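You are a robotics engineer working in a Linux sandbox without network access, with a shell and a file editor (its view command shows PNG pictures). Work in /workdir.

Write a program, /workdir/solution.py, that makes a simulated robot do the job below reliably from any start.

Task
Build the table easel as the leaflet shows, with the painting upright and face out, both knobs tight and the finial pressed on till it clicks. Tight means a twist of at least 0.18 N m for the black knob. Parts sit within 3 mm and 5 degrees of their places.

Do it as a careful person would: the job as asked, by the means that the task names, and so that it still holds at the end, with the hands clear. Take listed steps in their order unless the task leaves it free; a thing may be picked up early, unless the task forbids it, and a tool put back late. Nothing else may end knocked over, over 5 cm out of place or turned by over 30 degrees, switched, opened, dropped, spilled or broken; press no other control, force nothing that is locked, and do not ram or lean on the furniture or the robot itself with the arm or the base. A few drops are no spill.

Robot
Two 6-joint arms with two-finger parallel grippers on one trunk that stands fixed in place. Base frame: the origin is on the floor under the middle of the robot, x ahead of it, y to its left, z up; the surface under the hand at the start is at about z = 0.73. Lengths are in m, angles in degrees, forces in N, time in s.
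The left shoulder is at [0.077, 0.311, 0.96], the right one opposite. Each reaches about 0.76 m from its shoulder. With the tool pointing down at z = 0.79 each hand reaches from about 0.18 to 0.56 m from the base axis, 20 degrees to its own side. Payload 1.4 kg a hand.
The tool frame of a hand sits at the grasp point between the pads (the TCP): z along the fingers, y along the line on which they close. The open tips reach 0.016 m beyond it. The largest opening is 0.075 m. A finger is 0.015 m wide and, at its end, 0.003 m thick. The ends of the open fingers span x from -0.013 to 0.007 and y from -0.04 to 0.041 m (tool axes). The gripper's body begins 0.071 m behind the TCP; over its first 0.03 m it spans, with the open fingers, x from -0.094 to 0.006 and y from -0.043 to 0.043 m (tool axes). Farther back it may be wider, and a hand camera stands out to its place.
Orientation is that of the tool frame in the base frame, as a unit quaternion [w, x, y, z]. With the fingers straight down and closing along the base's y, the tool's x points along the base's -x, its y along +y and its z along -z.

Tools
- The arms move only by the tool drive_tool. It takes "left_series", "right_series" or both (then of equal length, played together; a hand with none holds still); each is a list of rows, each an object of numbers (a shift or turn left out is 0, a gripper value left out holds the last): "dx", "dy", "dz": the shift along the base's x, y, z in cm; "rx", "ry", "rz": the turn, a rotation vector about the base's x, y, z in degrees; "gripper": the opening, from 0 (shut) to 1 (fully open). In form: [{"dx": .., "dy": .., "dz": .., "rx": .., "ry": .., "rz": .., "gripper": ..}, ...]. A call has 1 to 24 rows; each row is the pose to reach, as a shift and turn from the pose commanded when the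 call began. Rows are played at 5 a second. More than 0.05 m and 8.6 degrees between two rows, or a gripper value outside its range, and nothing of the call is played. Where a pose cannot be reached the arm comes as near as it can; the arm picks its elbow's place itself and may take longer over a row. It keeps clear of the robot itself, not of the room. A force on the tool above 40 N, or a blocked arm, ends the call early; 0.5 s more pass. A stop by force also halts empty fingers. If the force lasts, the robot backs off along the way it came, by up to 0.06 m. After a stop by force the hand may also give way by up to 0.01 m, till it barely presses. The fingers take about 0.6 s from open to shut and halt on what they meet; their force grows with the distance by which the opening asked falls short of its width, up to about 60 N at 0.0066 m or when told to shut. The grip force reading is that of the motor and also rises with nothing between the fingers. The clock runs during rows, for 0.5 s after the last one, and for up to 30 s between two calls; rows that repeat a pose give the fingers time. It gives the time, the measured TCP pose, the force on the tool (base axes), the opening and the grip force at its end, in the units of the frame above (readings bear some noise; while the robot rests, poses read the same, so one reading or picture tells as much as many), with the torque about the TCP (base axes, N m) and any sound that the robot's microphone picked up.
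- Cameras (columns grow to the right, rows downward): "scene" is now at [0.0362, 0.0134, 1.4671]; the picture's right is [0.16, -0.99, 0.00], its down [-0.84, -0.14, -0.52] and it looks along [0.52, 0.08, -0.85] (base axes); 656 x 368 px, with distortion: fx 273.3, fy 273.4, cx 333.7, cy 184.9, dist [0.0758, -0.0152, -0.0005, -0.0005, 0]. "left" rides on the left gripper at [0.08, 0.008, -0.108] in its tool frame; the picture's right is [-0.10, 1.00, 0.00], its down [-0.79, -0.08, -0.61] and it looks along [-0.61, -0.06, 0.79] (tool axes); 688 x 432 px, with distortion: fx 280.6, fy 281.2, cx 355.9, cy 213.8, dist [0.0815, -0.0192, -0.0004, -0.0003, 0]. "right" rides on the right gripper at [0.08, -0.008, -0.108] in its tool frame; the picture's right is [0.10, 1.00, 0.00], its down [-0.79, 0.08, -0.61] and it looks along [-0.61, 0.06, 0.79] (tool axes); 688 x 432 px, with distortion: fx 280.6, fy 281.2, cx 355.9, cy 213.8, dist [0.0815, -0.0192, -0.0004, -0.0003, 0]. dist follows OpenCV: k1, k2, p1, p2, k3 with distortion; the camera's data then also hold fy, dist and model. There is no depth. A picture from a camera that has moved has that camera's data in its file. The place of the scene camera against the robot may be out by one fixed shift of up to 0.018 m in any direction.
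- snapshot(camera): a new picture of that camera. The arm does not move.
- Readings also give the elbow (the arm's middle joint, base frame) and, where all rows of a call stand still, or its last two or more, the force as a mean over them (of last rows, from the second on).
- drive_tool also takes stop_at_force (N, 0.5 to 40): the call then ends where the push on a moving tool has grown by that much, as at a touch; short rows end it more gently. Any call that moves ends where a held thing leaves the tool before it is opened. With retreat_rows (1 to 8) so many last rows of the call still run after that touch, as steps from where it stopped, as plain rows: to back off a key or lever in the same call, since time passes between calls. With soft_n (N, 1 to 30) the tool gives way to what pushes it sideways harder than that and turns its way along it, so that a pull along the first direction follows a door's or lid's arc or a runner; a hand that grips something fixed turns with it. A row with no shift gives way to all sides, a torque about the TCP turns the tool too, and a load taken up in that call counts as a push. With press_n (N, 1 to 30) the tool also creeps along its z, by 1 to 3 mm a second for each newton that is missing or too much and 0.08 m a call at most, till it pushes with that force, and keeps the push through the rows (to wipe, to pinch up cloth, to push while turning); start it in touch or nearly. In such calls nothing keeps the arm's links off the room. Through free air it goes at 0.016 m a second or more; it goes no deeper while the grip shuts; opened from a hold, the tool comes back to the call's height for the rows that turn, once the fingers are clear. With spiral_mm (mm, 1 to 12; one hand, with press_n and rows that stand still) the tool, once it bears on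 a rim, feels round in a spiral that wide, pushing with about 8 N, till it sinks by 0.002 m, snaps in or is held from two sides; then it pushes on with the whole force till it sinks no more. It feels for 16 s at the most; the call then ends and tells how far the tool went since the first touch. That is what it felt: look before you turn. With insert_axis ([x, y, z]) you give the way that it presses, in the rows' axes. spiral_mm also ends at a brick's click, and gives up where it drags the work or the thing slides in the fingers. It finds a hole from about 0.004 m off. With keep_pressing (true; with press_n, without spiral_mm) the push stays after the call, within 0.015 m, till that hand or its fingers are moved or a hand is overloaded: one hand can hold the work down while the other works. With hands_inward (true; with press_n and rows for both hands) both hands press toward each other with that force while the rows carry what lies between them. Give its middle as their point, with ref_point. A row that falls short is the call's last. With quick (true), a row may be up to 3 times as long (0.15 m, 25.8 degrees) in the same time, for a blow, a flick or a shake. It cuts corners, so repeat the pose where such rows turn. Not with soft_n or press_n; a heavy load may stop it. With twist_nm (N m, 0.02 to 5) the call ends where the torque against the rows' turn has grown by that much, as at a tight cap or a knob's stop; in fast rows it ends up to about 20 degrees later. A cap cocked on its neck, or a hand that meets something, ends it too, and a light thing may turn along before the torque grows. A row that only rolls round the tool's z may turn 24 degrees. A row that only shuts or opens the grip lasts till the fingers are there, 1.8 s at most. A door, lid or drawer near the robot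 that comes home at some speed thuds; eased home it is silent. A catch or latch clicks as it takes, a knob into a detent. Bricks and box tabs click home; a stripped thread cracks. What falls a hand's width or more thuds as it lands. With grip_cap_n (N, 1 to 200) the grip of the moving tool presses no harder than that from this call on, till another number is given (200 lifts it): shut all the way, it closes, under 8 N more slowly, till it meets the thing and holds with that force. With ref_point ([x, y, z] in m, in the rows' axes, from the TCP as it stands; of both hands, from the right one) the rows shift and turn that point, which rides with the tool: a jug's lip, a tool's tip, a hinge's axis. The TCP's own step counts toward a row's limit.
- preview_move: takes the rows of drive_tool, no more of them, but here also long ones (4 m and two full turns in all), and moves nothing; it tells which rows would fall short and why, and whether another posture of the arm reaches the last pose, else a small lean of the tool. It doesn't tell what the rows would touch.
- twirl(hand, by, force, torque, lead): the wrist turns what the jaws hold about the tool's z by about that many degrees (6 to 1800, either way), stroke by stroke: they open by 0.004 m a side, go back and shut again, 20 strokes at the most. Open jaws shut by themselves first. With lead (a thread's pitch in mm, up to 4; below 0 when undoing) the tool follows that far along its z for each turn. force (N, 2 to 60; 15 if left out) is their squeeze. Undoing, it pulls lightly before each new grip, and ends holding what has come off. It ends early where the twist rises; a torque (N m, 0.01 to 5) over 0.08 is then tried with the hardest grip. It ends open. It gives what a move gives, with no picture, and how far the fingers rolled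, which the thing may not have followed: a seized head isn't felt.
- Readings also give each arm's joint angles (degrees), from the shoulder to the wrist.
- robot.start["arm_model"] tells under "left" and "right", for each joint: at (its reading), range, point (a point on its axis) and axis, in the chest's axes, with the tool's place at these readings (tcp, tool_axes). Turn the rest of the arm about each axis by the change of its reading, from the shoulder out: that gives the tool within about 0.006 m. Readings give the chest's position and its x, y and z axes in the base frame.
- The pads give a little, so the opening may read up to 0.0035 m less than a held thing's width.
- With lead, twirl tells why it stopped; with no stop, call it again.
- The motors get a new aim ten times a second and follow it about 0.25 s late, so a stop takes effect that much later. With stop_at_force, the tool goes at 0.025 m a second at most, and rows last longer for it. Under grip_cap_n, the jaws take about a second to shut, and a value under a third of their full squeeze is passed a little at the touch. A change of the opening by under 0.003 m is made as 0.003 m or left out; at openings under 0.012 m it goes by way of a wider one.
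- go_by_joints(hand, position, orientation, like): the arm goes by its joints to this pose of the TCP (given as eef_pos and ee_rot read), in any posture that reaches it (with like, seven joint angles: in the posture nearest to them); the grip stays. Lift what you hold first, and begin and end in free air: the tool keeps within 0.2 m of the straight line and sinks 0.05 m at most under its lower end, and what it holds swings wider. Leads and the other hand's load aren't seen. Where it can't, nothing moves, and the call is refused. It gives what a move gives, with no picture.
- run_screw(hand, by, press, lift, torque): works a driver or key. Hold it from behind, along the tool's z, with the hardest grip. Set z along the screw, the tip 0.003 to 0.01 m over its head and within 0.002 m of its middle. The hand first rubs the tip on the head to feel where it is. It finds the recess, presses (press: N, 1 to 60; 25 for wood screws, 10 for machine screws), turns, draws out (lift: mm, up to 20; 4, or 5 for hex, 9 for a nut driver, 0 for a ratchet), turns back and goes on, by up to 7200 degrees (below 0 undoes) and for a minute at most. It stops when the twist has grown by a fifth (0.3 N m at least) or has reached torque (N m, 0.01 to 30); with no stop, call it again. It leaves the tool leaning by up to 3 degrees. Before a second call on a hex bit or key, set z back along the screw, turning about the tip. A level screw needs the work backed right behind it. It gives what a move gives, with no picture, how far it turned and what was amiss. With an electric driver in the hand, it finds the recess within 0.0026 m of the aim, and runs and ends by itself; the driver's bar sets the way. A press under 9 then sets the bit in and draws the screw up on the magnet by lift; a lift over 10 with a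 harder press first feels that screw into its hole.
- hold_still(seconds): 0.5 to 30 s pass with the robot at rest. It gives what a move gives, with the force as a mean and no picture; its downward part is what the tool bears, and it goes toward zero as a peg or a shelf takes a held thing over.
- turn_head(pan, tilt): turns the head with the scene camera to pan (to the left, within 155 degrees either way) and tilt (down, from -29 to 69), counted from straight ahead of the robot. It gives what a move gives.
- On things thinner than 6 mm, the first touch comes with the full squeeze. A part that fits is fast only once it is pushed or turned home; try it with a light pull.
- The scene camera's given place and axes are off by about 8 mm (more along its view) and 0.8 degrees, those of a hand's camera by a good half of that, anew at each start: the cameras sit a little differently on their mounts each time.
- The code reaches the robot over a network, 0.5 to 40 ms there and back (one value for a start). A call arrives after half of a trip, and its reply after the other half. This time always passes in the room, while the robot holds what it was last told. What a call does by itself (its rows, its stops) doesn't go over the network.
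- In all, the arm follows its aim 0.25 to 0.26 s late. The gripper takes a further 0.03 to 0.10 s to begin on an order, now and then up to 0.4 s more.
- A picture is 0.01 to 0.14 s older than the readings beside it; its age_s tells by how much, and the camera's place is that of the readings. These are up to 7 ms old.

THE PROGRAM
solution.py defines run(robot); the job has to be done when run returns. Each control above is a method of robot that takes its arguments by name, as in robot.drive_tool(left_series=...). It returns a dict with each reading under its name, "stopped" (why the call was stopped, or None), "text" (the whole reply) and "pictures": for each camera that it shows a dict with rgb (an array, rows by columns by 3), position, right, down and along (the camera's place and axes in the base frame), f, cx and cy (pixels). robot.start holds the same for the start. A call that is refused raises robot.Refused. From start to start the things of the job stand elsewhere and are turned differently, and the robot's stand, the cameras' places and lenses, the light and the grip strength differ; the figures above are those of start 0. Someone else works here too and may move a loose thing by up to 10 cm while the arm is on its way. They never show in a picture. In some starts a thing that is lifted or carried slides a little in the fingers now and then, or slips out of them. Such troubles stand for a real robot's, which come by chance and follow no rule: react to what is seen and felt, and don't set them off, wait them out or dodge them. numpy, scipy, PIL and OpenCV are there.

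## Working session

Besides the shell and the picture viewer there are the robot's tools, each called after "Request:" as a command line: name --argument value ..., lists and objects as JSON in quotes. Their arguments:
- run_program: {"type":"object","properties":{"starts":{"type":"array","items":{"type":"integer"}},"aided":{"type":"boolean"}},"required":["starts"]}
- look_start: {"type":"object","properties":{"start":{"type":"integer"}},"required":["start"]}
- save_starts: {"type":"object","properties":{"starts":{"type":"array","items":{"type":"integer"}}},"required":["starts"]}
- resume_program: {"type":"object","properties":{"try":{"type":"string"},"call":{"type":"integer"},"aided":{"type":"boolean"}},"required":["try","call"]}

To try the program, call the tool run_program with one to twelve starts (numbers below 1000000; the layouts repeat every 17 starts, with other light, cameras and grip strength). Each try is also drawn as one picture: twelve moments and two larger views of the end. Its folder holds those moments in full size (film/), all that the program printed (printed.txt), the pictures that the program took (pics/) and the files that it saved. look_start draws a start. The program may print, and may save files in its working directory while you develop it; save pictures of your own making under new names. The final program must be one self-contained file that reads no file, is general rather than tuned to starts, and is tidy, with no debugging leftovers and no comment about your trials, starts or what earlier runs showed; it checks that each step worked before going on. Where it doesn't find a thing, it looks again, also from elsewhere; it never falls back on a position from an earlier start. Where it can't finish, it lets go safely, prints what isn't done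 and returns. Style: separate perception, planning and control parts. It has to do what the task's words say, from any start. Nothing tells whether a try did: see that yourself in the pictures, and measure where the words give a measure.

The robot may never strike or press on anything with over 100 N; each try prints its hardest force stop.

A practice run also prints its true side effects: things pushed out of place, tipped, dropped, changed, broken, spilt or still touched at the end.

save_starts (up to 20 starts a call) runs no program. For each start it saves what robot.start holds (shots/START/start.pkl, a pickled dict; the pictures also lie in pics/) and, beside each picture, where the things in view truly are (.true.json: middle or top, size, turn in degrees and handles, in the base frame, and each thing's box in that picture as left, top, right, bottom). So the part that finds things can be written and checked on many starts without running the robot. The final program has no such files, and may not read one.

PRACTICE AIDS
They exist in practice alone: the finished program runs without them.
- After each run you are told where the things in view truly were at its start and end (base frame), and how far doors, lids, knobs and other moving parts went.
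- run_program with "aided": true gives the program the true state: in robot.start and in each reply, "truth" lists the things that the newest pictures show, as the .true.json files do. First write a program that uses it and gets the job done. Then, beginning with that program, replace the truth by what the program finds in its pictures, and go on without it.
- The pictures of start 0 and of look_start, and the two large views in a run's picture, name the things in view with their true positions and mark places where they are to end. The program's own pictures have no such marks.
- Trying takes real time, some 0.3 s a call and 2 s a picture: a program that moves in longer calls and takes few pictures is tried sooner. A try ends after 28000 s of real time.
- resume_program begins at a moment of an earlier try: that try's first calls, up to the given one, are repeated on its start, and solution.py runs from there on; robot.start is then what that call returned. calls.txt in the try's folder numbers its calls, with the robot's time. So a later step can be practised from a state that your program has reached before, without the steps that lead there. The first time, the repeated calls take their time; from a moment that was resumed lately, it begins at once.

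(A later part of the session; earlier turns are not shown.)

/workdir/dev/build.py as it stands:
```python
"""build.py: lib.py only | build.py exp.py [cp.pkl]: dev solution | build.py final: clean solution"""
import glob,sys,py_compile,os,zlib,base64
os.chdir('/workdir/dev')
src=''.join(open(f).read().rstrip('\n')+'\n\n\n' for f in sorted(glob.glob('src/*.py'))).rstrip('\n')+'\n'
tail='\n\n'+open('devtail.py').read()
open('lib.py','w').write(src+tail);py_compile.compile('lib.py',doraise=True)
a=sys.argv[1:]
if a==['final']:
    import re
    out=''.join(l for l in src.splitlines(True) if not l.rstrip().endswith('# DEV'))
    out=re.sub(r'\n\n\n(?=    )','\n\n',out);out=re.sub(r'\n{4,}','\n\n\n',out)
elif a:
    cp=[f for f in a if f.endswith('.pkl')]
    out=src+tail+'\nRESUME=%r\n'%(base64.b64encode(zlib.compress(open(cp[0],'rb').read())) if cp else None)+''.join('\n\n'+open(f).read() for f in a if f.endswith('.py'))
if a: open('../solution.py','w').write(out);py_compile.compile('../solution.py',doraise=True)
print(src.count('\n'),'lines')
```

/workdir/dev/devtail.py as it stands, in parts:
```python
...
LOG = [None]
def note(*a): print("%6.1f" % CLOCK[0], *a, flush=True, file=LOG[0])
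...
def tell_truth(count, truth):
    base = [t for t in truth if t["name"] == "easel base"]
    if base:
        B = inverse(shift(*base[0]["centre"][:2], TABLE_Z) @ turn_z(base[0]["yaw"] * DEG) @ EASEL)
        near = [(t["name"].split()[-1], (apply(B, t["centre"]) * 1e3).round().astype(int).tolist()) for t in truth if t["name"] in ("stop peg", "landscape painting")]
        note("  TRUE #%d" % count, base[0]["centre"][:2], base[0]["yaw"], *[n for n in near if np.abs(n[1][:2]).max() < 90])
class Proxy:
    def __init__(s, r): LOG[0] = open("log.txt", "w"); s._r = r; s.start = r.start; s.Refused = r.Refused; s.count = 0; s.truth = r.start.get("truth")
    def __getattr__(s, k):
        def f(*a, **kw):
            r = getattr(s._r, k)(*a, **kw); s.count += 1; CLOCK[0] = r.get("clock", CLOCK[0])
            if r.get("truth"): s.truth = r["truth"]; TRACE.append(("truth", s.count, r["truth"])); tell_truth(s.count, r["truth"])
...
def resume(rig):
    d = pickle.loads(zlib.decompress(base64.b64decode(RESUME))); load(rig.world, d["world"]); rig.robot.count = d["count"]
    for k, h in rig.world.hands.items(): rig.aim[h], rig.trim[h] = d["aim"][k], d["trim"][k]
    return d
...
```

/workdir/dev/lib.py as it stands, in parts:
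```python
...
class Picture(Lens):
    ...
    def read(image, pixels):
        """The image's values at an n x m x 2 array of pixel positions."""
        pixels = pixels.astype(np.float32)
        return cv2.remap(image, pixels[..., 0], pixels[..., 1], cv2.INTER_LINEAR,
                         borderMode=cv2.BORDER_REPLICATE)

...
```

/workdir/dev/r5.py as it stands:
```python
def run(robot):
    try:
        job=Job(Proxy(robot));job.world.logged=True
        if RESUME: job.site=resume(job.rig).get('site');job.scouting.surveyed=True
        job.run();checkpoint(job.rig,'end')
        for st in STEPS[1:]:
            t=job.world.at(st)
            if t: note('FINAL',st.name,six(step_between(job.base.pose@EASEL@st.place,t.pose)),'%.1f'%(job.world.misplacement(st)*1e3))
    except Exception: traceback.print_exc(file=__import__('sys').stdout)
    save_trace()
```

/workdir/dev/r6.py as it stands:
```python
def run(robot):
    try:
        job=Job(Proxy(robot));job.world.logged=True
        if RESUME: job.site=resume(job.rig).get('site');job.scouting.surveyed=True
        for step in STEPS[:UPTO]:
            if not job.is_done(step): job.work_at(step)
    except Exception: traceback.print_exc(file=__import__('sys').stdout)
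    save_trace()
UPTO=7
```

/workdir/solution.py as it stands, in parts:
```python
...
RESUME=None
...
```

Request:
resume_program --try "027_start20" --call 220 --aided true

```text
start 20: the program ran to its end; ended at 455 s after 0 calls; force stops 0; side effects: te peg is still touched; picture: runs/028_start20/film.png
truly, at the start (base frame, m): easel base middle [0.412, 0.157, 0.756], turned 179.0 degrees; easel upright middle [0.549, 0.309, 0.752], turned -86.0 degrees; stop peg middle [0.443, 0.003, 0.749], turned -94.0 degrees; brass collar middle [0.496, -0.089, 0.74], turned 161.0 degrees; easel upright middle [0.545, 0.363, 0.752], turned -86.0 degrees; stop peg middle [0.439, -0.047, 0.749], turned -94.0 degrees; brass collar middle [0.515, -0.158, 0.74], turned -119.0 degrees; easel mast middle [0.541, 0.419, 0.752], turned -86.0 degrees; easel ledge middle [0.608, 0.645, 0.74], turned 0.0 degrees; top rail middle [0.563, 0.525, 0.751], turned 159.0 degrees; landscape painting middle [0.53, -0.203, 0.791], turned 176.0 degrees; canvas holder middle [0.637, -0.039, 0.746], turned 86.0 degrees; black knob middle [0.588, 0.02, 0.744], turned -49.0 degrees; black knob middle [0.602, -0.116, 0.744], turned -71.0 degrees; walnut finial middle [0.427, -0.244, 0.743], turned -26.0 degrees; shipping label middle [0.383, 0.761, 0.805], turned -90.0 degrees
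truly, at the end (base frame, m): easel base middle [0.284, 0.122, 0.756], turned 180.0 degrees; stop peg middle [0.443, 0.003, 0.778], turned -94.0 degrees; brass collar middle [0.496, -0.089, 0.74], turned 161.0 degrees; easel upright middle [0.218, 0.098, 0.869], turned 0.0 degrees; brass collar middle [0.515, -0.158, 0.74], turned -119.0 degrees; easel mast middle [0.284, 0.097, 0.87], turned 180.0 degrees; easel ledge middle [0.608, 0.645, 0.74], turned 0.0 degrees; top rail middle [0.563, 0.525, 0.751], turned 159.0 degrees; landscape painting middle [0.53, -0.203, 0.791], turned 176.0 degrees; canvas holder middle [0.637, -0.039, 0.746], turned 86.0 degrees; black knob middle [0.588, 0.02, 0.744], turned -49.0 degrees; black knob middle [0.602, -0.116, 0.744], turned -71.0 degrees; walnut finial middle [0.427, -0.244, 0.743], turned -26.0 degrees; fittings board middle [0.536, -0.103, 0.745], turned -94.0 degrees; red team shirt middle [0.516, -0.389, 0.765], its own corners (two of the hem, then the upper outer ends) [[0.436, -0.383, 0.732], [0.515, -0.363, 0.731], [0.534, -0.487, 0.731], [0.456, -0.316, 0.733]], the middle of its top edge [0.608, -0.441, 0.732], 18% lying open; glazing leaflet middle [0.837, -0.039, 0.863], turned -90.0 degrees
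Traceback (most recent call last):
  File "solution.py", line 3685, in run
    job=Job(Proxy(robot));job.world.logged=True
  File "solution.py", line 3488, in __init__
    self.rig, self.planner = Rig(robot, self.world), SitePlanner(self.world)
                             ~~~^^^^^^^^^^^^^^^^^^^
  File "solution.py", line 2616, in __init__
    hand.lens = Lens(robot.start["pictures"][name])
                     ~~~~~~~~~~~~~~~~~~~~~~~^^^^^^
KeyError: 'right'
```

```bash
cd /workdir/dev; python - <<'E'
s=open('devtail.py').read()
s=s.replace('''    def __init__(s, r): LOG[0] = open("log.txt", "w"); s._r = r; s.start = r.start; s.Refused = r.Refused; s.count = 0; s.truth = r.start.get("truth")
''','''    def __init__(s, r):
        LOG[0] = open("log.txt", "w"); s._r = r; s.start = r.start; s.Refused = r.Refused; s.count = 0; s.truth = r.start.get("truth")
        if RESUME: s.start = dict(r.hold_still(seconds=0.5), pictures={k: r.snapshot(camera=k)["pictures"][k] for k in ("left", "right")})
''')
s=s.replace('rig.robot.count = d["count"]','rig.robot.count = d["count"] + 3')
open('devtail.py','w').write(s)
E
python build.py r6.py ../runs/027_start20/cp0220.pkl
```

```text
3610 lines
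```

Request:
resume_program --try "027_start20" --call 220 --aided true

```text
start 20: the program ran to its end; ended at 627 s after 91 calls; force stops 0; side effects: none; picture: runs/029_start20/film.png
truly, at the start (base frame, m): easel base middle [0.412, 0.157, 0.756], turned 179.0 degrees; easel upright middle [0.549, 0.309, 0.752], turned -86.0 degrees; stop peg middle [0.443, 0.003, 0.749], turned -94.0 degrees; brass collar middle [0.496, -0.089, 0.74], turned 161.0 degrees; easel upright middle [0.545, 0.363, 0.752], turned -86.0 degrees; stop peg middle [0.439, -0.047, 0.749], turned -94.0 degrees; brass collar middle [0.515, -0.158, 0.74], turned -119.0 degrees; easel mast middle [0.541, 0.419, 0.752], turned -86.0 degrees; easel ledge middle [0.608, 0.645, 0.74], turned 0.0 degrees; top rail middle [0.563, 0.525, 0.751], turned 159.0 degrees; landscape painting middle [0.53, -0.203, 0.791], turned 176.0 degrees; canvas holder middle [0.637, -0.039, 0.746], turned 86.0 degrees; black knob middle [0.588, 0.02, 0.744], turned -49.0 degrees; black knob middle [0.602, -0.116, 0.744], turned -71.0 degrees; walnut finial middle [0.427, -0.244, 0.743], turned -26.0 degrees; shipping label middle [0.383, 0.761, 0.805], turned -90.0 degrees
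truly, at the end (base frame, m): easel base middle [0.284, 0.122, 0.756], turned -180.0 degrees; easel upright middle [0.35, 0.098, 0.869], turned 0.0 degrees; stop peg middle [0.218, 0.11, 0.799], turned -139.0 degrees; easel upright middle [0.218, 0.098, 0.869], turned 0.0 degrees; stop peg middle [0.35, 0.11, 0.799], turned -173.0 degrees; brass collar middle [0.515, -0.158, 0.74], turned -119.0 degrees; easel mast middle [0.284, 0.097, 0.87], turned -180.0 degrees; easel ledge middle [0.283, 0.116, 0.815], turned 180.0 degrees; top rail middle [0.563, 0.525, 0.751], turned 159.0 degrees; landscape painting middle [0.53, -0.203, 0.791], turned 176.0 degrees; canvas holder middle [0.637, -0.039, 0.746], turned 86.0 degrees; black knob middle [0.588, 0.02, 0.744], turned -49.0 degrees; black knob middle [0.602, -0.116, 0.744], turned -71.0 degrees; ribbed parts board middle [0.534, 0.436, 0.737], turned -86.0 degrees; fittings board middle [0.536, -0.103, 0.745], turned -94.0 degrees
```

```bash
cd /workdir/runs; grep -E "TRUE|placed|STEP|move to|route|regrip" 029_start20/log.txt | cut -c1-150
```

```text
   0.0 STEP right peg
 457.8   TRUE #224 [0.284, 0.122] 180.0
 457.8   TRUE #225 [0.284, 0.122] 180.0
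 457.8  route peg 1.5 left goal [ -4.  -8. -28.] [0.3  0.52 0.8 ] [-0.87  0.5  -0.  ] [0.234, 0.109, 0.799]
 462.3   TRUE #226 [0.284, 0.122] 180.0
 466.1   TRUE #227 [0.284, 0.122] 180.0 ('peg', [65, -54, 23])
 468.0   TRUE #228 [0.284, 0.122] 180.0 ('peg', [67, -43, 23])
 468.0   move to 44.0: height 44.0 off [[1.0, 0.0, 0.2], [1.2, 0.0, 0.3]] rot [-0.2 -0.6  0.2] sd 2.85 F [3.5, 2.3, -1.1] base [299. 121.] -180
 468.0   TRUE #229 [0.284, 0.122] 180.0 ('peg', [67, -43, 23]) ('peg', [-66, 0, 22])
 470.1   TRUE #230 [0.284, 0.122] 180.0 ('peg', [66, -38, 22]) ('peg', [-66, 0, 22])
 470.1   move to 38.0: height 38.9 off [[0.1, -0.0, -0.1], [0.2, 0.0, 0.0]] rot [-0.2 -0.3  0.1] sd 0.84 F [3.4, 2.2, 0.5] base [299. 121.] -180
 472.1   TRUE #231 [0.284, 0.122] -180.0 ('peg', [66, -25, 23]) ('peg', [-66, 0, 22])
 472.1   move to 25.0: height 25.0 off [[0.1, 0.0, 0.6], [0.1, 0.0, 0.4]] rot [ 0.3  0.2 -0. ] sd 0.93 F [3.8, 3.3, 0.7] base [299. 121.] -180
 472.1   TRUE #232 [0.284, 0.122] -180.0 ('peg', [66, -25, 23]) ('peg', [-66, 0, 22])
 474.5   TRUE #233 [0.284, 0.122] -180.0 ('peg', [66, -13, 22]) ('peg', [-66, 0, 22])
 474.5   move to 15.0: height 14.2 off [[-0.7, 0.0, 0.0], [-0.7, -0.0, -0.0]] rot [0.1 0.1 0.1] sd 0.96 F [-3.0, 1.5, 2.5] base [299. 121.] -180
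 476.7   TRUE #234 [0.284, 0.122] -180.0 ('peg', [66, -2, 23]) ('peg', [-66, 0, 22])
 476.7   move to 4.2: height 3.1 off [[-0.9, 0.0, 1.1], [-0.9, 0.0, 0.8]] rot [0.4 0.2 0. ] sd 1.58 F [-0.5, 3.0, 2.6] base [299. 121.] -180
 481.9   TRUE #235 [0.284, 0.122] -180.0 ('peg', [66, -2, 23]) ('peg', [-66, 0, 22])
 481.9   TRUE #236 [0.284, 0.122] -180.0 ('peg', [66, -2, 23]) ('peg', [-66, 0, 22])
 485.8   TRUE #237 [0.284, 0.122] -180.0 ('peg', [66, -2, 23]) ('peg', [-66, 0, 22])
 489.2   TRUE #238 [0.284, 0.122] -180.0 ('peg', [66, -2, 23]) ('peg', [-66, 0, 22])
 489.2   TRUE #239 [0.284, 0.122] -180.0 ('peg', [66, -2, 23]) ('peg', [-66, 0, 22])
 491.9   TRUE #240 [0.284, 0.122] -180.0 ('peg', [66, -2, 23]) ('peg', [-66, 0, 22])
 491.9   TRUE #241 [0.284, 0.122] -180.0 ('peg', [66, -2, 23]) ('peg', [-66, 0, 22])
 493.7   TRUE #242 [0.284, 0.122] -180.0 ('peg', [67, 0, 22]) ('peg', [-66, 0, 22])
 493.7   move to 0.0: height 0.5 off [[0.8, -0.0, -0.1], [0.9, -0.0, -0.2]] rot [ 0.1 -0.2  0.1] sd 0.80 F [-5.1, 1.4, 1.7] base [299. 121.] -180
 493.7   TRUE #243 [0.284, 0.122] -180.0 ('peg', [66, 0, 22]) ('peg', [-66, 0, 22])
 499.4   TRUE #244 [0.284, 0.122] -180.0 ('peg', [67, 0, 22]) ('peg', [-66, 0, 22])
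 499.4   TRUE #245 [0.284, 0.122] -180.0 ('peg', [67, 0, 22]) ('peg', [-66, 0, 22])
 500.6   TRUE #246 [0.284, 0.122] -180.0 ('peg', [66, 1, 22]) ('peg', [-66, 0, 22])
 502.9   TRUE #247 [0.284, 0.122] -180.0 ('peg', [66, 1, 22]) ('peg', [-66, 0, 22])
 502.9   TRUE #248 [0.284, 0.122] -180.0 ('peg', [66, 1, 22]) ('peg', [-66, 0, 22])
 502.9   TRUE #249 [0.284, 0.122] -180.0 ('peg', [66, 1, 22]) ('peg', [-66, 0, 22])
 502.9   placed [-0.1 -0.7 -0.9|-0.1 0.3 -0.7] 1.1
 502.9 STEP ledge
 502.9   TRUE #250 [0.284, 0.122] -180.0 ('peg', [66, 1, 22]) ('peg', [-66, 0, 22])
 502.9  route ledge 13.0 left other hand [-47.  -8.  19.] [ 0.71  0.   -0.71] [-0.  1. -0.] [0.531, -0.213, 0.946]
 511.8   TRUE #251 [0.284, 0.122] -180.0 ('peg', [66, 1, 22]) ('peg', [-66, 0, 22])
 517.0   TRUE #252 [0.284, 0.122] -180.0 ('peg', [66, 1, 22]) ('peg', [-66, 0, 22])
 517.0   TRUE #253 [0.284, 0.122] -180.0 ('peg', [66, 1, 22]) ('peg', [-66, 0, 22])
 519.1   TRUE #254 [0.284, 0.122] -180.0 ('peg', [66, 1, 22]) ('peg', [-66, 0, 22])
 519.1   TRUE #255 [0.284, 0.122] -180.0 ('peg', [66, 1, 22]) ('peg', [-66, 0, 22])
 521.2   TRUE #256 [0.284, 0.122] -180.0 ('peg', [66, 1, 22]) ('peg', [-66, 0, 22])
 523.0   TRUE #257 [0.284, 0.122] -180.0 ('peg', [66, 1, 22]) ('peg', [-66, 0, 22])
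 523.9   TRUE #258 [0.284, 0.122] -180.0 ('peg', [66, 1, 22]) ('peg', [-66, 0, 22])
 526.1   TRUE #259 [0.284, 0.122] -180.0 ('peg', [66, 1, 22]) ('peg', [-66, 0, 22])
 526.1   TRUE #260 [0.284, 0.122] -180.0 ('peg', [66, 1, 22]) ('peg', [-66, 0, 22])
 526.1  route ledge 10.3 left other hand [-46.  -8.  17.] [ 0.7   0.   -0.71] [-0.01  1.    0.  ] [0.528, -0.213, 0.943]
 533.7   TRUE #261 [0.284, 0.122] -180.0 ('peg', [66, 1, 22]) ('peg', [-66, 0, 22])
 538.8   TRUE #262 [0.284, 0.122] -180.0 ('peg', [66, 1, 22]) ('peg', [-66, 0, 22])
 538.8   TRUE #263 [0.284, 0.122] -180.0 ('peg', [66, 1, 22]) ('peg', [-66, 0, 22])
 542.2   TRUE #264 [0.284, 0.122] -180.0 ('peg', [66, 1, 22]) ('peg', [-66, 0, 22])
 542.2   TRUE #265 [0.284, 0.122] -180.0 ('peg', [66, 1, 22]) ('peg', [-66, 0, 22])
 544.1   TRUE #266 [0.284, 0.122] -180.0 ('peg', [66, 1, 22]) ('peg', [-66, 0, 22])
 544.1   TRUE #267 [0.284, 0.122] -180.0 ('peg', [66, 1, 22]) ('peg', [-66, 0, 22])
 546.1   TRUE #268 [0.284, 0.122] -180.0 ('peg', [66, 1, 22]) ('peg', [-66, 0, 22])
 547.8   TRUE #269 [0.284, 0.122] -180.0 ('peg', [66, 1, 22]) ('peg', [-66, 0, 22])
 549.0   TRUE #270 [0.284, 0.122] -180.0 ('peg', [66, 1, 22]) ('peg', [-66, 0, 22])
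 549.9   TRUE #271 [0.284, 0.122] -180.0 ('peg', [66, 1, 22]) ('peg', [-66, 0, 22])
 552.3   TRUE #272 [0.284, 0.122] -180.0 ('peg', [66, 1, 22]) ('peg', [-66, 0, 22])
 552.3   TRUE #273 [0.284, 0.122] -180.0 ('peg', [66, 1, 22]) ('peg', [-66, 0, 22])
 552.3  route ledge 6.9 right other hand [17. -8. 12.] [-0.6 -0.  -0.8] [-0.  1. -0.] [0.416, -0.098, 0.994]
 555.9   TRUE #274 [0.284, 0.122] -180.0 ('peg', [66, 1, 22]) ('peg', [-66, 0, 22])
 559.0   TRUE #275 [0.284, 0.122] -180.0 ('peg', [66, 1, 22]) ('peg', [-66, 0, 22])
 563.2   TRUE #276 [0.284, 0.122] -180.0 ('peg', [66, 1, 22]) ('peg', [-66, 0, 22])
 567.4   TRUE #277 [0.284, 0.122] -180.0 ('peg', [66, 1, 22]) ('peg', [-66, 0, 22])
 567.4   TRUE #278 [0.284, 0.122] -180.0 ('peg', [66, 1, 22]) ('peg', [-66, 0, 22])
 571.9   TRUE #279 [0.284, 0.122] -180.0 ('peg', [66, 1, 22]) ('peg', [-66, 0, 22])
 571.9   TRUE #280 [0.284, 0.122] -180.0 ('peg', [66, 1, 22]) ('peg', [-66, 0, 22])
 574.0   TRUE #281 [0.284, 0.122] -180.0 ('peg', [66, 1, 22]) ('peg', [-66, 0, 22])
 574.0   TRUE #282 [0.284, 0.122] -180.0 ('peg', [66, 1, 22]) ('peg', [-66, 0, 22])
 576.1   TRUE #283 [0.284, 0.122] -180.0 ('peg', [66, 1, 22]) ('peg', [-66, 0, 22])
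 577.6   TRUE #284 [0.284, 0.122] -180.0 ('peg', [66, 1, 22]) ('peg', [-66, 0, 22])
 579.6   TRUE #285 [0.284, 0.122] -180.0 ('peg', [66, 1, 22]) ('peg', [-66, 0, 22])
 581.5   TRUE #286 [0.284, 0.122] -180.0 ('peg', [66, 1, 22]) ('peg', [-66, 0, 22])
 582.5   TRUE #287 [0.284, 0.122] -180.0 ('peg', [66, 1, 22]) ('peg', [-66, 0, 22])
 583.8   TRUE #288 [0.284, 0.122] -180.0 ('peg', [66, 1, 22]) ('peg', [-66, 0, 22])
 586.2   TRUE #289 [0.284, 0.122] -180.0 ('peg', [66, 1, 22]) ('peg', [-66, 0, 22])
 586.2   TRUE #290 [0.284, 0.122] -180.0 ('peg', [66, 1, 22]) ('peg', [-66, 0, 22])
 586.2  route ledge 0.9 left goal [-54. -43.  10.] [-0.39  0.92 -0.  ] [-0. -0. -1.] [0.299, 0.109, 0.804]
 592.1   TRUE #291 [0.284, 0.122] -180.0 ('peg', [66, 1, 22]) ('peg', [-66, 0, 22])
 594.0   TRUE #292 [0.284, 0.122] -180.0 ('peg', [66, 1, 22]) ('peg', [-66, 0, 22])
 594.0   move to 205.0: height 205.3 off [[0.1, 0.5, -0.0], [0.1, 0.0, 0.0]] rot [-0.1 -0.4 -0.2] sd 2.31 F [-0.4, -0.8, 3.3] base [299. 121.] -180
 594.0   TRUE #293 [0.284, 0.122] -180.0 ('peg', [66, 1, 22]) ('peg', [-66, 0, 22])
 594.0   TRUE #294 [0.284, 0.122] -180.0 ('peg', [66, 1, 22]) ('peg', [-66, 0, 22])
 599.6   TRUE #295 [0.284, 0.122] -180.0 ('peg', [66, 1, 22]) ('peg', [-66, 0, 22])
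 599.6   TRUE #296 [0.284, 0.122] -180.0 ('peg', [66, 1, 22]) ('peg', [-66, 0, 22])
 604.1   TRUE #297 [0.284, 0.122] -180.0 ('peg', [66, 1, 22]) ('peg', [-66, 0, 22])
 604.1   TRUE #298 [0.284, 0.122] -180.0 ('peg', [66, 1, 22]) ('peg', [-66, 0, 22])
 606.0   TRUE #299 [0.284, 0.122] -180.0 ('peg', [66, 1, 22]) ('peg', [-66, 0, 22])
 606.0   move to 199.0: height 200.5 off [[-1.8, -0.2, -0.0], [-1.8, -0.1, -0.0]] rot [-0.2  0.4 -0.1] sd 0.53 F [-6.3, -1.6, -0.1] base [299. 121.] -
 608.2   TRUE #300 [0.284, 0.122] -180.0 ('peg', [66, 1, 22]) ('peg', [-66, 0, 22])
 608.2   move to 186.0: height 185.4 off [[0.8, 0.5, -0.0], [0.8, 0.2, 0.0]] rot [ 0.   0.  -0.2] sd 0.59 F [0.0, -0.1, 3.4] base [299. 121.] -180
 608.2   TRUE #301 [0.284, 0.122] -180.0 ('peg', [66, 1, 22]) ('peg', [-66, 0, 22])
 608.2   TRUE #302 [0.284, 0.122] -180.0 ('peg', [66, 1, 22]) ('peg', [-66, 0, 22])
 613.8   TRUE #303 [0.284, 0.122] -180.0 ('peg', [66, 0, 22]) ('peg', [-66, 1, 22])
 613.8   move to -2.0: height -1.0 off [[-1.7, -0.2, -0.0], [-1.7, -1.2, 0.0]] rot [ 0.2  0.4 -0.5] sd 1.17 F [-1.6, 0.1, 6.5] base [299. 120.] -180
 613.8   TRUE #304 [0.284, 0.122] -180.0 ('peg', [66, 0, 22]) ('peg', [-66, 1, 22])
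 618.6   TRUE #305 [0.284, 0.122] -180.0 ('peg', [66, 0, 22]) ('peg', [-66, 1, 22])
 622.5   TRUE #306 [0.284, 0.122] -180.0 ('peg', [66, 0, 22]) ('peg', [-66, 1, 22])
 622.5   TRUE #307 [0.284, 0.122] -180.0 ('peg', [66, 0, 22]) ('peg', [-66, 1, 22])
 623.8   TRUE #308 [0.284, 0.122] -180.0 ('peg', [66, 1, 22]) ('peg', [-66, 1, 22])
 626.2   TRUE #309 [0.284, 0.122] -180.0 ('peg', [66, 1, 22]) ('peg', [-66, 1, 22])
 626.2   TRUE #310 [0.284, 0.122] -180.0 ('peg', [66, 1, 22]) ('peg', [-66, 1, 22])
 626.2   TRUE #311 [0.284, 0.122] -180.0 ('peg', [66, 1, 22]) ('peg', [-66, 1, 22])
 626.2   placed [0.9 -0.0 -0.5|-0.0 0.0 -0.2] 1.3
```

```bash
cd /workdir/runs; grep -E "bad: \['" 029_start20/log.txt | cut -c1-120; sed -n 941,961p 027_start20/log.txt | cut -c1-200; sed -n 1019,1033p 027_start22/log.txt | cut -c1-200; cat ../dev/src/f2_view.py
```

```text
 613.8   look left #304 6 bad: ['peg'] [('ledge', 0.74, '[-0.2 0.1 -0.1|-0.0 0.0 0.1]'), ('upright', 0.84, '[-2.4 -0.2 -
 622.5   look right #307 7 bad: ['peg'] [('ledge', 0.9, '[0.3 -0.2 0.0|0.1 0.2 -0.1]'), ('upright', 0.82, '[0.2 -0.1 0.1
 626.2   look left #310 6 bad: ['peg'] [('ledge', 0.89, '[-0.6 -0.1 -1.1|0.3 0.2 0.1]')]
1756.4 CHECKPOINT 845 finial
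1756.4   head #846 17.0 [0.75]
1756.4   outlook 2.42 -> 1.64
1766.0   look right #849 11 bad: [] [('peg', 0.64, '[1.3 -1.1 -0.7|-0.2 -0.2 0.0]'), ('upright', 0.78, '[1.3 -0.9 1.1|-0.2 -0.0 0.2]')]
1766.0   seen height -0.2 off [[-0.3, 0.0, 0.5]] rot [ 0.1  0.1 -0.3] sd 1.24 F [6.3, 3.9, 1.6] base [298. 119.] -179
1766.0   outlook 1.24 -> 0.61
1773.8   look right #852 8 bad: ['peg'] [('peg', 0.0, '[-0.3 -0.4 -0.1|0.1 -0.0 0.2]'), ('upright', 0.66, '[-0.7 0.5 0.5|0.2 0.3 0.1]')]
1773.8   seen height 0.2 off [[-0.2, -0.0, 0.4]] rot [-0.1  0.  -0.4] sd 1.20 F [4.7, 4.2, 1.4] base [298. 119.] -179
1773.8   outlook 1.20 -> 0.59
1773.8   outlook 1.20 -> 1.20
1773.8   outlook 1.44 -> 0.58
1778.7   look right #854 9 bad: [] [('peg', 0.56, '[-0.1 -0.5 1.1|0.1 -0.3 -0.0]'), ('upright', 0.79, '[0.8 0.3 -0.1|0.0 0.0 0.0]')]
1778.7   seen height -4.9 off [[1.4, 0.0, -0.8]] rot [-0.1  0.3 -0.1] sd 0.60 F [5.4, 4.1, 1.7] base [298. 119.] -179
1778.7   outlook 1.57 -> 1.15
1782.3   look right #856 13 bad: [] [('painting', 0.77, '[0.5 -0.6 -0.9|0.2 0.2 0.3]'), ('ledge', 0.74, '[0.3 -0.1 -1.0|0.1 0.2 0.2]')]
1782.3   seen height 0.2 off [[-0.2, 1.2, 0.0], [-0.2, 0.8, 0.0]] rot [-11.    0.1  -0.1] sd 1.10 F [5.8, 3.0, 2.0] base [298. 119.] -179
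1782.3   outlook 1.10 -> 0.90
1782.3   outlook 1.10 -> 0.55
1789.0   look left #859 4 bad: [] [('painting', 0.88, '[-0.7 -0.1 0.2|-0.3 0.0 0.5]'), ('ledge', 0.92, '[-0.8 0.4 0.2|-0.0 -0.0 0.1]')]
1789.0   seen height 0.3 off [[-0.1, 0.1, 0.0], [-0.1, 0.7, 0.0]] rot [-11.3   0.1   0.2] sd 0.41 F [-8.1, 0.0, 3.1] base [298. 119.] -179
1789.0 STEP right peg
1887.2 CHECKPOINT 908 finial
1887.2   head #909 22.0 [0.84]
1887.2   outlook 2.39 -> 1.39
1894.7   look right #912 9 bad: [] [('peg', 0.81, '[0.1 0.4 -0.2|-0.1 -0.2 0.0]'), ('upright', 0.7, '[1.5 -1.2 -0.0|-0.2 -0.2 0.2]')]
1894.7   seen height 0.1 off [[-0.1, -0.0, -0.5]] rot [-0.6  0.2 -0.2] sd 1.11 F [8.7, -2.0, 2.3] base [423.  64.] -169
1894.7   outlook 1.11 -> 0.62
1898.9   look right #914 9 bad: ['tray'] [('peg', 0.65, '[0.7 -0.7 -0.9|-0.2 -0.2 -0.0]'), ('upright', 0.68, '[0.7 -1.6 0.7|-0.2 -0.0 0.2]')]
1898.9   seen height -0.4 off [[-0.1, -0.0, -0.4]] rot [-0.5  0.2 -0.2] sd 0.68 F [10.8, -2.6, 2.7] base [422.  64.] -169
1898.9   outlook 2.34 -> 1.18
1901.9   look right #916 10 bad: [] [('peg', 0.84, '[-1.7 -0.2 -0.2|-0.1 -0.3 -0.1]'), ('upright', 0.67, '[-0.6 -0.2 0.1|0.1 0.1 0.2]')]
1901.9   seen height -1.8 off [[-1.1, -0.0, -0.4]] rot [-0.2  0.2 -0.1] sd 1.05 F [9.5, -2.2, 3.6] base [423.  64.] -169
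1901.9   outlook 1.05 -> 0.59
1907.1   look right #918 8 bad: [] [('peg', 0.79, '[0.7 -0.6 1.8|0.1 0.1 0.1]'), ('upright', 0.89, '[0.0 -0.1 0.1|0.0 0.1 -0.0]')]
1907.1   seen height -3.7 off [[-0.4, -0.0, 0.1]] rot [-0.1  0.2 -0.2] sd 0.52 F [9.2, -2.8, 3.6] base [422.  64.] -169
1907.1 STEP right peg
# ======================================================================
# Perception, part 4: matching the belief to a picture
# ======================================================================

@dataclass(eq=False)
class Fit:
    """A match of some nodes to a picture, not yet taken into the covariance."""
    values: list
    change: np.ndarray
    slope: np.ndarray
    information: np.ndarray
    surprise: float
    edge_share: dict
    colour_share: dict
    amount: dict

    def holds(self, node, strict=False):
        """Whether the picture shows the node there. Clear edges make up for colours lost in glare."""
        amount, merit = (9, 0.6) if strict else (5, 0.52)
        glares = self.amount[node] > 12 and self.edge_share[node] > 0.78
        return self.amount[node] >= amount and self.merit(node) > merit and (glares or self.colour_share[node] > 0.35)

    def merit(self, node):
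        return 0.65 * self.edge_share[node] + 0.35 * self.colour_share[node]

    @property
    def worth(self):
        return sum(math.sqrt(amount) * (self.merit(node) - 0.3) for node, amount in self.amount.items()) - 0.02 * self.surprise


class View:
    """A picture together with the camera that took it."""

    def __init__(self, world, picture, camera):
        self.world, self.picture, self.camera = world, picture, camera
        self.random = np.random.default_rng(0)
        self.aim()

    def aim(self, shake=spread(0.1, 0.02)):
        self.world.put(self.world.lens, self.camera.pose, shake, self.camera)

    @property
    def pose(self):
        return self.world.lens.pose

    def scene(self):
        """The nodes, and their (shape, pose in the camera's axes) pairs."""
        back = inverse(self.pose)
        items = [(thing, thing.shape, thing.pose) for thing in self.world.things if thing.known]
        for hand in self.world.hands.values():
            items += [(hand, shape, T) for shape, T in arm_shapes(hand.frames, hand.opening)
                      if shape is not CAMERA_SHAPE or hand.camera is not self.camera]
        return [node for node, _, _ in items], [(shape, back @ T) for _, shape, T in items]

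    def render(self, nodes, spacing=4.0):
        """The visible edge and skin samples of the nodes, with `owner` counting in `nodes`."""
        owners, placed = self.scene()
        wanted = [i for i, node in enumerate(owners) if node in nodes and placed[i][0].trust.any()]
        wanted = [i for i in wanted if isinstance(owners[i], Thing) or placed[i][0] in FINGER_SHAPES.values()]
        edges = visible_edges(self.picture, placed, wanted, self.pose[2, :3], spacing)
        skin = visible_skin(self.picture, placed, wanted, edges)
        to_node = np.array([inverse(node.pose) @ self.pose for node in nodes])
        for samples in (edges, skin):
            samples.owner = np.array([nodes.index(owners[i]) for i in samples.owner], int)
            samples.local = transform_each(to_node[samples.owner], samples.point)
        return edges, skin

    def follow(self, samples, nodes):
        """Moves the samples' pixels to the present belief; gives their change per step of their node (n x 2 x 6)."""
        back = inverse(self.pose)
        T = np.array([back @ node.pose for node in nodes])[samples.owner]
        samples.point = transform_each(T, samples.local)
        samples.pixel = self.picture.project(samples.point)
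        by_shift = self.picture.pixel_slopes(samples.point) @ T[:, :3, :3]
        return np.concatenate([by_shift, np.cross(samples.local[:, None], by_shift)], 2)

    def slopes(self, nodes):
        return np.array([self.world.slope(node, self.world.lens) for node in nodes])

    @staticmethod
    def edge_weights(edges):
        """Many samples on one edge tell little more than a few."""
        _, which, count = np.unique(edges.line, return_inverse=True, return_counts=True)
        return edges.trust / np.sqrt(1 + count[which] / 5)

    def edge_noise(self, edges):
        """The variance of a found edge, in pixels, from the picture and from the model."""
        return 0.3 ** 2 + (0.3 * MM * self.picture.focal[0] / edges.point[:, 2]) ** 2

    def promise(self, nodes):
        """The covariance that a good match of the nodes would leave."""
        edges, _ = self.render(nodes)
        if len(edges) < 5:
            return self.world.cov
        rows = np.einsum("ni,nij->nj", edges.normal, self.follow(edges, nodes))
        weight = (edges.owner == np.arange(len(nodes))[:, None]) * self.edge_weights(edges)
        weight = 0.6 * weight ** 2 / self.edge_noise(edges) * (weight.sum(1, keepdims=True) > 6.5)
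        information = block_diag(*((rows.T * weight[:, None]) @ rows))
        return self.narrowed(self.slopes(nodes).reshape(len(information), -1), information)

    def narrowed(self, slope, information):
        shared = self.world.cov @ slope.T
        gain = np.linalg.solve(np.eye(len(slope)) + information @ slope @ shared, information)
        covariance = self.world.cov - shared @ gain @ shared.T
        return (covariance + covariance.T) / 2

    def guesses(self, nodes, edges, skin, count=3):
        """Changes of the state, within its doubt, that bring the nodes onto their likeness in the picture."""
        weight = np.r_[self.edge_weights(edges), np.zeros(len(skin))]
        for k in range(len(nodes)):
            mine = np.flatnonzero(skin.owner == k)
            weight[len(edges) + mine] = 0.6 * weight[:len(edges)][edges.owner == k].sum() / max(len(mine), 8)
        layer = np.r_[direction_of(edges.normal), DIRECTIONS + skin.colour]
        samples = Samples(**{key: np.concatenate([getattr(edges, key), getattr(skin, key)]) for key in ("local", "owner")})
        use = self.random.permutation(len(samples))[:320]
        samples, layer, weight = samples.pick(use), layer[use], (weight[use] / weight[use].sum()).astype(np.float32)
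        variances, axes = np.linalg.eigh(self.world.cov)
        root = axes * np.sqrt(np.maximum(variances, 0))
        moves = self.follow(samples, nodes) @ (self.slopes(nodes) @ root)[samples.owner]
        _, sizes, modes = np.linalg.svd((moves * np.sqrt(weight)[:, None, None]).reshape(-1, len(root)), full_matrices=False)
        sizes = sizes[:max(1, min(7, np.sum(sizes > 0.6)))]
        if sizes[0] < 0.8:
            return [np.zeros(len(root))]
        modes = modes[:len(sizes)].T
        moves = (moves @ modes).reshape(-1, len(sizes)).T.astype(np.float32)
        slacks = [s for s in (8, 4, 2, 1) if s == 1 or np.prod(np.maximum(2.5 * sizes / s, 1)) > 25]
        best, width = np.zeros((1, len(sizes))), np.full(len(sizes), 1.3)
        for slack in [slacks[0]] + slacks + [1, 0]:
            tries = np.r_[best, best[self.random.integers(len(best), size=1500)] + width * self.random.normal(size=(1500, len(sizes)))]
            pixels = samples.pixel.astype(np.float32) + (tries.astype(np.float32) @ moves).reshape(len(tries), -1, 2)
            score = self.picture.evidence_at(self.picture.index_of(pixels), layer, slack) @ weight - 0.003 * np.sum(tries ** 2, 1)
            best = tries[distinct(tries * sizes, score, max(slack, 1) * 0.8, 14 if slack > 1 else 6)]
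            width = np.minimum(max(slack, 1) * 0.6 / sizes, 0.8)
        apart = distinct(best * sizes, -np.arange(len(best)), 2.5, count)
        return list(best[apart] @ (root @ modes).T)

    def settle(self, nodes, change, scales):
        """Starts from a change of the state and draws the nodes' edges onto those of the picture."""
        world, before = self.world, self.world.values()
        world.correct(change)
        edges, skin = self.render(nodes)
        weight = self.edge_weights(edges) ** 2
        member = (edges.owner == np.arange(len(nodes))[:, None]).astype(float)
        for scale in scales:
            rows = np.einsum("ni,nij->nj", edges.normal, self.follow(edges, nodes))
            miss, quality = nearest_edges(self.picture, edges, scale)
            w = member * weight * quality / self.edge_noise(edges) / (1 + (miss / (0.7 * scale)) ** 2) ** 2 / max(1, scale / 1.5) ** 2
            information = block_diag(*((rows.T * w[:, None]) @ rows))
            slope = self.slopes(nodes).reshape(6 * len(nodes), -1)
            shared = world.cov @ slope.T
            pull = np.linalg.solve(np.eye(len(slope)) + information @ slope @ shared,
                                   ((w * miss) @ rows).ravel() + information @ slope @ change)
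            world.correct(shared @ pull - change)
            change = shared @ pull
        self.follow(edges, nodes)
        self.follow(skin, nodes)
        miss, quality = nearest_edges(self.picture, edges, 1.0)
        weight = member * self.edge_weights(edges)
        close = quality * np.exp(-0.5 * miss ** 2 / (0.8 ** 2 + (0.4 * MM * self.picture.focal[0] / edges.point[:, 2]) ** 2))
        coloured = self.picture.colour_agreement(skin)
        fit = Fit(world.values(), change, slope, information, float(pull @ slope @ change),
                  dict(zip(nodes, weight @ close / (weight.sum(1) + 1e-9))),
                  {node: (coloured[skin.owner == k].sum() + 0.6) / (np.sum(skin.owner == k) + 1) for k, node in enumerate(nodes)},
                  dict(zip(nodes, weight.sum(1))))
        world.restore(before)
        return fit

    def best_fit(self, nodes):
        edges, skin = self.render(nodes)
        if len(edges) < 5:
            return None
        scales = (3, 2, 1.5, 1) if len(nodes) > 1 else (2, 1.5, 1, 1)
        return max((self.settle(nodes, guess, scales) for guess in self.guesses(nodes, edges, skin)), key=lambda fit: fit.worth)

    def accept(self, fit):
        self.world.restore(fit.values)
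        self.world.cov = self.narrowed(fit.slope, fit.information)

    def own_blur(self, thing):
        """By how many pixels the thing's own doubt, apart from the camera's, may move it."""
        own = np.sqrt(np.diag(self.world.cov[thing.slot, thing.slot]))
        distance = np.linalg.norm(thing.middle - self.pose[:3, 3])
        return (own[:3].max() + own[3:].max() * thing.shape.radius / 2) * self.picture.focal[0] / distance

    def block_own_hand(self):
        """Keeps the camera's own fingers from passing for anything else."""
        owners, placed = self.scene()
        own = [pair for node, pair in zip(owners, placed) if node is self.camera.parent]
        self.picture.block(own[:3])

    def match_fingers(self):
        fit = self.best_fit([self.camera.parent])
        if fit and fit.edge_share[self.camera.parent] > 0.5:
            self.accept(fit)

    def amounts(self, things):
        """How much of each thing is in view."""
        edges = self.render(things)[0] if things else None
        return dict(zip(things, np.bincount(edges.owner, self.edge_weights(edges), len(things)))) if things else {}

    def match(self, things, strict=False):
        """Updates the belief from these things. Gives the merit of each one in view: 0 if it is not as believed."""
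        amount = self.amounts(things)
        things = sorted((thing for thing in things if amount[thing] >= 5), key=amount.get, reverse=True)
        found = dict.fromkeys(things, 0.0)
        fit = self.best_fit(things) if len(things) > 1 else None
        sure = [thing for thing in things if fit and fit.holds(thing, strict)]
        sure = [thing for thing in sure if self.own_blur(thing) < 2.5] or sure[:1]
        if sure:
            self.accept(fit if sure == things else self.settle(sure, fit.change, (1.5, 1)))
            found.update({thing: fit.merit(thing) for thing in sure})
        for thing in things:
            if not found[thing]:
                fit = self.best_fit([thing])
                if fit and fit.holds(thing, strict):
                    found[thing] = fit.merit(thing)
                    self.accept(fit)
                elif not fit or fit.amount[thing] < 5:
                    del found[thing]
        return found

    def match_loosely(self, things, loose, to_beat=0.0):
        """Matches things once more, with more doubt about some nodes. That doubt only stays if it helps."""
        values, covariance = self.world.values(), self.world.cov.copy()
        for node in loose:
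            self.world.loosen(node, node.surprises)
        found = {thing: merit for thing, merit in self.match(things, strict=True).items() if merit > to_beat}
        if not found:
            self.world.restore(values)
            self.world.cov = covariance
        return found

    def merits_at(self, thing, motions, covariance):
        """How well the picture shows a thing after each of some motions in its own axes, give or take a covariance."""
        world, merits = self.world, []
        values, before = world.values(), world.cov
        for motion in motions:
            world.cov = before.copy()
            world.relabel(thing, motion)
            world.loosen(thing, covariance)
            fit = self.best_fit([thing])
            merits.append(fit.merit(thing) if fit and fit.amount[thing] >= 9 else 0.0)
            world.restore(values)
        world.cov = before
        return np.array(merits)

    def check(self, things):
        """Like match, but allows for a thing that was nudged and for a camera that is not quite where it is believed."""
        self.block_own_hand()
        found = self.match([thing for thing in things if thing.known])
        amount = self.amounts([thing for thing in found if thing.holder is not self.camera.parent])
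        missed = sorted((thing for thing in amount if not found[thing]), key=amount.get, reverse=True)
        if 2 * sum(amount[thing] for thing in missed) > sum(amount.values()):
            found.update(self.match_loosely(missed, [self.camera.parent or self.camera, missed[0].root]))
        for thing in sorted(found, key=lambda thing: -thing.shape.radius):
            if not found[thing]:
                found.update(self.match([thing]))
            if found[thing] < (0.8 if thing.holder else 0.6):
                found.update(self.match_loosely([thing], [thing], found[thing] + 0.05))
        return found


def distinct(points, score, gap, count, among=None):
    """The indices of the best points that lie at least `gap` apart."""
    order, chosen = np.argsort(-score)[:among or 60 * count], []
    while len(order) and len(chosen) < count:
        chosen.append(order[0])
        order = order[np.linalg.norm(points[order] - points[order[0]], axis=1) > gap]
    return chosen
```

```bash
cd /workdir/dev; python - <<'E'
s=open('devtail.py').read()
s=s.replace('''        note("  TRUE #%d" % count, base[0]["centre"][:2], base[0]["yaw"], *[n for n in near if np.abs(n[1][:2]).max() < 90])
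''','''        near = sorted(n for n in near if np.abs(n[1][:2]).max() < 90 and abs(n[1][1]) < 25)
        key = np.r_[np.array(base[0]["centre"][:2]) * 1e3, [v for n in near for v in n[1]]]
        if len(key) != len(TOLD[0]) or np.abs(key - TOLD[0]).max() > 1.5:
            TOLD[0] = key; note("  TRUE #%d" % count, base[0]["centre"][:2], base[0]["yaw"], *near)
TOLD = [np.zeros(0)]
''')
open('devtail.py','w').write(s)
E
python build.py r5.py ../runs/027_start20/cp0845.pkl
```

```text
3610 lines
```

Request:
resume_program --try "027_start20" --call 845 --aided true

```text
start 20: the program ran to its end; ended at 1843 s after 55 calls; force stops 0; side effects: none; picture: runs/030_start20/film.png
truly, at the start (base frame, m): easel base middle [0.412, 0.157, 0.756], turned 179.0 degrees; easel upright middle [0.549, 0.309, 0.752], turned -86.0 degrees; stop peg middle [0.443, 0.003, 0.749], turned -94.0 degrees; brass collar middle [0.496, -0.089, 0.74], turned 161.0 degrees; easel upright middle [0.545, 0.363, 0.752], turned -86.0 degrees; stop peg middle [0.439, -0.047, 0.749], turned -94.0 degrees; brass collar middle [0.515, -0.158, 0.74], turned -119.0 degrees; easel mast middle [0.541, 0.419, 0.752], turned -86.0 degrees; easel ledge middle [0.608, 0.645, 0.74], turned 0.0 degrees; top rail middle [0.563, 0.525, 0.751], turned 159.0 degrees; landscape painting middle [0.53, -0.203, 0.791], turned 176.0 degrees; canvas holder middle [0.637, -0.039, 0.746], turned 86.0 degrees; black knob middle [0.588, 0.02, 0.744], turned -49.0 degrees; black knob middle [0.602, -0.116, 0.744], turned -71.0 degrees; walnut finial middle [0.427, -0.244, 0.743], turned -26.0 degrees; shipping label middle [0.383, 0.761, 0.805], turned -90.0 degrees
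truly, at the end (base frame, m): easel base middle [0.283, 0.12, 0.756], turned -179.0 degrees; easel upright middle [0.349, 0.097, 0.869], turned 1.0 degrees; stop peg middle [0.217, 0.101, 0.798], turned -165.0 degrees; easel upright middle [0.218, 0.095, 0.869], turned 1.0 degrees; stop peg middle [0.349, 0.107, 0.798], turned -172.0 degrees; easel mast middle [0.283, 0.095, 0.87], turned -179.0 degrees; easel ledge middle [0.283, 0.113, 0.815], turned -179.0 degrees; top rail middle [0.284, 0.077, 0.968], turned -179.0 degrees; landscape painting middle [0.284, 0.111, 0.874], turned -179.0 degrees; canvas holder middle [0.283, 0.091, 0.93], turned -179.0 degrees; black knob middle [0.219, 0.073, 0.992], turned 59.0 degrees; black knob middle [0.349, 0.074, 0.992], turned 33.0 degrees; walnut finial middle [0.284, 0.071, 1.001], turned 105.0 degrees; red team shirt middle [0.516, -0.389, 0.765], its own corners (two of the hem, then the upper outer ends) [[0.436, -0.383, 0.732], [0.515, -0.363, 0.731], [0.534, -0.487, 0.731], [0.456, -0.316, 0.733]], the middle of its top edge [0.608, -0.441, 0.732], 18% lying open; ribbed parts board middle [0.534, 0.436, 0.737], turned -86.0 degrees; shipping label middle [0.383, 0.761, 0.805], turned -90.0 degrees
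right peg: no hand can reach the right peg
right peg: no hand can reach the right peg
right peg: no hand can reach the right peg
right peg: no hand can reach the right peg
right peg: no hand can reach the right peg
right peg: no hand can reach the right peg
right peg: no hand can reach the right peg
left collar: no hand can reach the left collar
left collar: no hand can reach the left collar
left collar: no hand can reach the left collar
left collar: no hand can reach the left collar
left collar: no hand can reach the left collar
left collar: no hand can reach the left collar
left collar: no hand can reach the left collar
Not done: right peg, left collar
```

```bash
cd /workdir/runs; grep -v -E "STEP|SETBACK|outlook|head" 030_start20/log.txt | cut -c1-190; ls 030_start20/pics | head -40 | tr '\n' ' '
```

```text
1759.2   TRUE #849 [0.283, 0.12] -179.0 ('painting', [0, -15, 96])
1766.8   TRUE #853 [0.283, 0.12] -179.0 ('painting', [0, -15, 96]) ('peg', [-66, 3, 22])
1766.8   look right #853 8 bad: [] [('peg', 0.65, '[0.3 0.9 0.6|-0.1 -0.4 0.1]'), ('upright', 0.75, '[0.6 -0.0 -0.2|-0.0 0.1 0.2]')]
1766.8   seen height -0.9 off [[-0.8, -0.0, -0.3]] rot [ 0.   0.1 -0.2] sd 1.32 F [5.4, 3.8, 1.3] base [298. 119.] -179
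1772.4   TRUE #855 [0.283, 0.12] -179.0 ('painting', [0, -15, 96]) ('peg', [-66, 3, 22]) ('peg', [66, 7, 22])
1772.4   look right #855 9 bad: [] [('peg', 0.75, '[0.6 -0.4 1.5|0.2 0.1 -0.0]'), ('upright', 0.64, '[1.1 -0.2 -2.3|0.7 0.6 -0.3]')]
1772.4   seen height -3.3 off [[-2.0, -0.0, 2.2]] rot [-0.5 -0.6  0.1] sd 1.55 F [6.5, 3.4, 1.7] base [298. 119.] -179
1779.4   TRUE #858 [0.283, 0.12] -179.0 ('painting', [0, -15, 96]) ('peg', [-66, 3, 22])
1779.4   look right #858 6 bad: [] [('peg', 0.78, '[-0.1 -0.2 -0.6|0.0 -0.1 0.1]'), ('upright', 0.69, '[-1.5 0.6 -0.9|-0.4 -0.2 0.0]')]
1779.4   seen height -1.8 off [[-0.5, 0.0, 3.5]] rot [-0.1 -0.3  0.1] sd 0.62 F [5.9, 2.9, 1.6] base [298. 119.] -179
1787.3   TRUE #861 [0.283, 0.12] -179.0 ('painting', [0, -15, 96]) ('peg', [-66, 3, 22]) ('peg', [66, 7, 22])
1787.3   look right #861 12 bad: [] [('peg', 0.55, '[0.6 -0.2 0.5|-0.0 -0.2 -0.0]'), ('upright', 0.87, '[0.7 0.4 0.1|0.0 0.1 0.1]')]
1787.3   seen height -1.2 off [[-0.0, -0.0, -0.3]] rot [-0.   0.3 -0.1] sd 0.63 F [5.9, 3.3, 0.8] base [298. 119.] -179
1791.3   look right #863 7 bad: [] [('painting', 0.87, '[0.2 0.9 -0.1|0.1 0.1 0.6]'), ('ledge', 0.79, '[0.3 -0.0 0.0|0.0 0.1 0.1]')]
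1791.3   seen height -0.0 off [[-0.1, 1.0, 0.0], [-0.1, 1.9, 0.0]] rot [-11.1   0.    0.3] sd 0.73 F [5.8, 4.5, 1.4] base [298. 119.] -179
1799.2   look right #867 9 bad: ['upright', 'peg'] [('upright', 0.77, '[2.7 -1.3 0.4|-0.0 -0.2 0.3]')]
1801.6   look right #869 8 bad: ['base', 'upright', 'mast'] [('upright', 0.63, '[-2.0 1.6 0.3|-0.0 0.2 -0.4]')]
1805.9   reach [-0.0 -1.1 -0.5|-0.0 0.1 0.1]
1806.8   grip 0.021 0.022 58.3
1808.4   move to -2.0: height -3.6 off [[0.2, 0.2, -0.0]] rot [-0.1  0.   0.2] sd 3.97 F [5.4, 2.0, -7.9] base [298. 118.] -179
1808.4   look right #874 8 bad: ['mast', 'painting', 'rail'] [('upright', 0.66, '[0.4 -3.4 3.3|-1.7 -0.2 -0.0]'), ('base', 0.66, '[0.1 0.0 0.3|0.0 -0.2 -0.5]')]
1808.4   ways [0.66 0.47 0.49 0.48]
1808.4   look left #875 10 bad: [] [('upright', 0.84, '[0.1 2.4 -0.1|1.5 0.0 -0.2]'), ('base', None, '[0.4 -0.2 0.1|0.0 -0.0 0.5]')]
1808.4   seen height -0.6 off [[0.2, -0.5, 0.0]] rot [-0.4  0.  -0.1] sd 2.22 F [5.4, 2.0, -7.9] base [298. 119.] -179
1814.8   look left #877 7 bad: ['upright'] [('upright', 0.0, '[2.4 -1.4 1.6|-0.2 -0.3 -0.1]'), ('base', 0.69, '[2.4 -1.2 2.1|-0.2 -0.3 -0.0]')]
1814.8   seen height -0.7 off [[0.2, -0.5, -0.0]] rot [-0.3  0.1 -0.2] sd 2.22 F [4.6, 2.8, -7.1] base [298. 119.] -179
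1823.7   look left #880 8 bad: [] [('upright', 0.79, '[1.2 0.0 1.0|0.1 -0.0 0.2]'), ('base', 0.88, '[1.2 -0.1 1.0|0.1 -0.0 -0.1]')]
1823.7   seen height -0.6 off [[0.0, -0.3, -0.0]] rot [-0.2  0.1  0. ] sd 0.66 F [4.0, 2.7, -7.6] base [297. 119.] -179
1828.1   look right #883 9 bad: ['upright', 'mast', 'peg'] [('upright', 0.71, '[0.5 -0.5 -1.1|0.5 0.2 0.2]')]
1828.1   look left #884 8 bad: [] [('upright', 0.88, '[0.0 0.8 0.4|0.3 0.1 0.0]')]
1828.1   placed [0.0 0.5 -0.8|0.7 0.2 0.1] 1.5
1828.1 CHECKPOINT 884 left upright
1842.8 CHECKPOINT 900 end
1842.8 FINAL mast [0.3 -0.3 0.4|-0.6 -0.2 0.3] 1.1
1842.8 FINAL left upright [0.0 0.5 -0.8|0.7 0.2 0.1] 1.5
1842.8 FINAL right upright [0.3 -0.0 -0.0|-0.3 -0.3 0.0] 0.7
1842.8 FINAL left peg [-0.1 0.0 2.3|-0.2 -0.3 -0.0] 2.7
1842.8 FINAL right peg [-0.2 1.8 6.2|-0.3 -0.1 -0.1] 6.2
1842.8 FINAL ledge [-0.2 0.9 -0.4|1.0 0.1 -0.0] 0.8
1842.8 FINAL painting [-0.1 0.7 -1.2|0.2 0.3 0.1] 1.0
1842.8 FINAL holder [-0.0 2.1 -0.3|0.2 -0.1 -0.1] 0.9
1842.8 FINAL rail [0.1 1.1 0.2|0.1 0.0 -0.1] 2.0
1842.8 FINAL left collar [0.1 1.6 0.4|-0.4 0.0 0.5] 4.5
1842.8 FINAL right collar [-0.3 1.5 0.4|-0.3 -0.5 0.1] 1.1
1842.8 FINAL left knob [0.1 1.4 0.6|-0.0 0.5 -0.5] 4.5
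1842.8 FINAL right knob [-1.0 0.7 0.6|-0.7 0.2 0.6] 0.8
1842.8 FINAL finial [-0.3 1.8 0.8|-0.5 0.0 0.4] 0.7
908_left.json 908_left.png 910_left.json 910_left.png 911_right.json 911_right.png 913_scene.json 913_scene.png 916_right.json 916_right.png 918_right.json 918_right.png 921_right.json 921_right.png 924_right.json 924_right.png 926_right.json 926_right.png 927_scene.json 927_scene.png 930_right.json 930_right.png 932_right.json 932_right.png 937_right.json 937_right.png 938_left.json 938_left.png 940_left.json 940_left.png 943_left.json 943_left.png 946_right.json 946_right.png 947_left.json 947_left.png 948_scene.json 948_scene.png 949_scene.json 949_scene.png 
```

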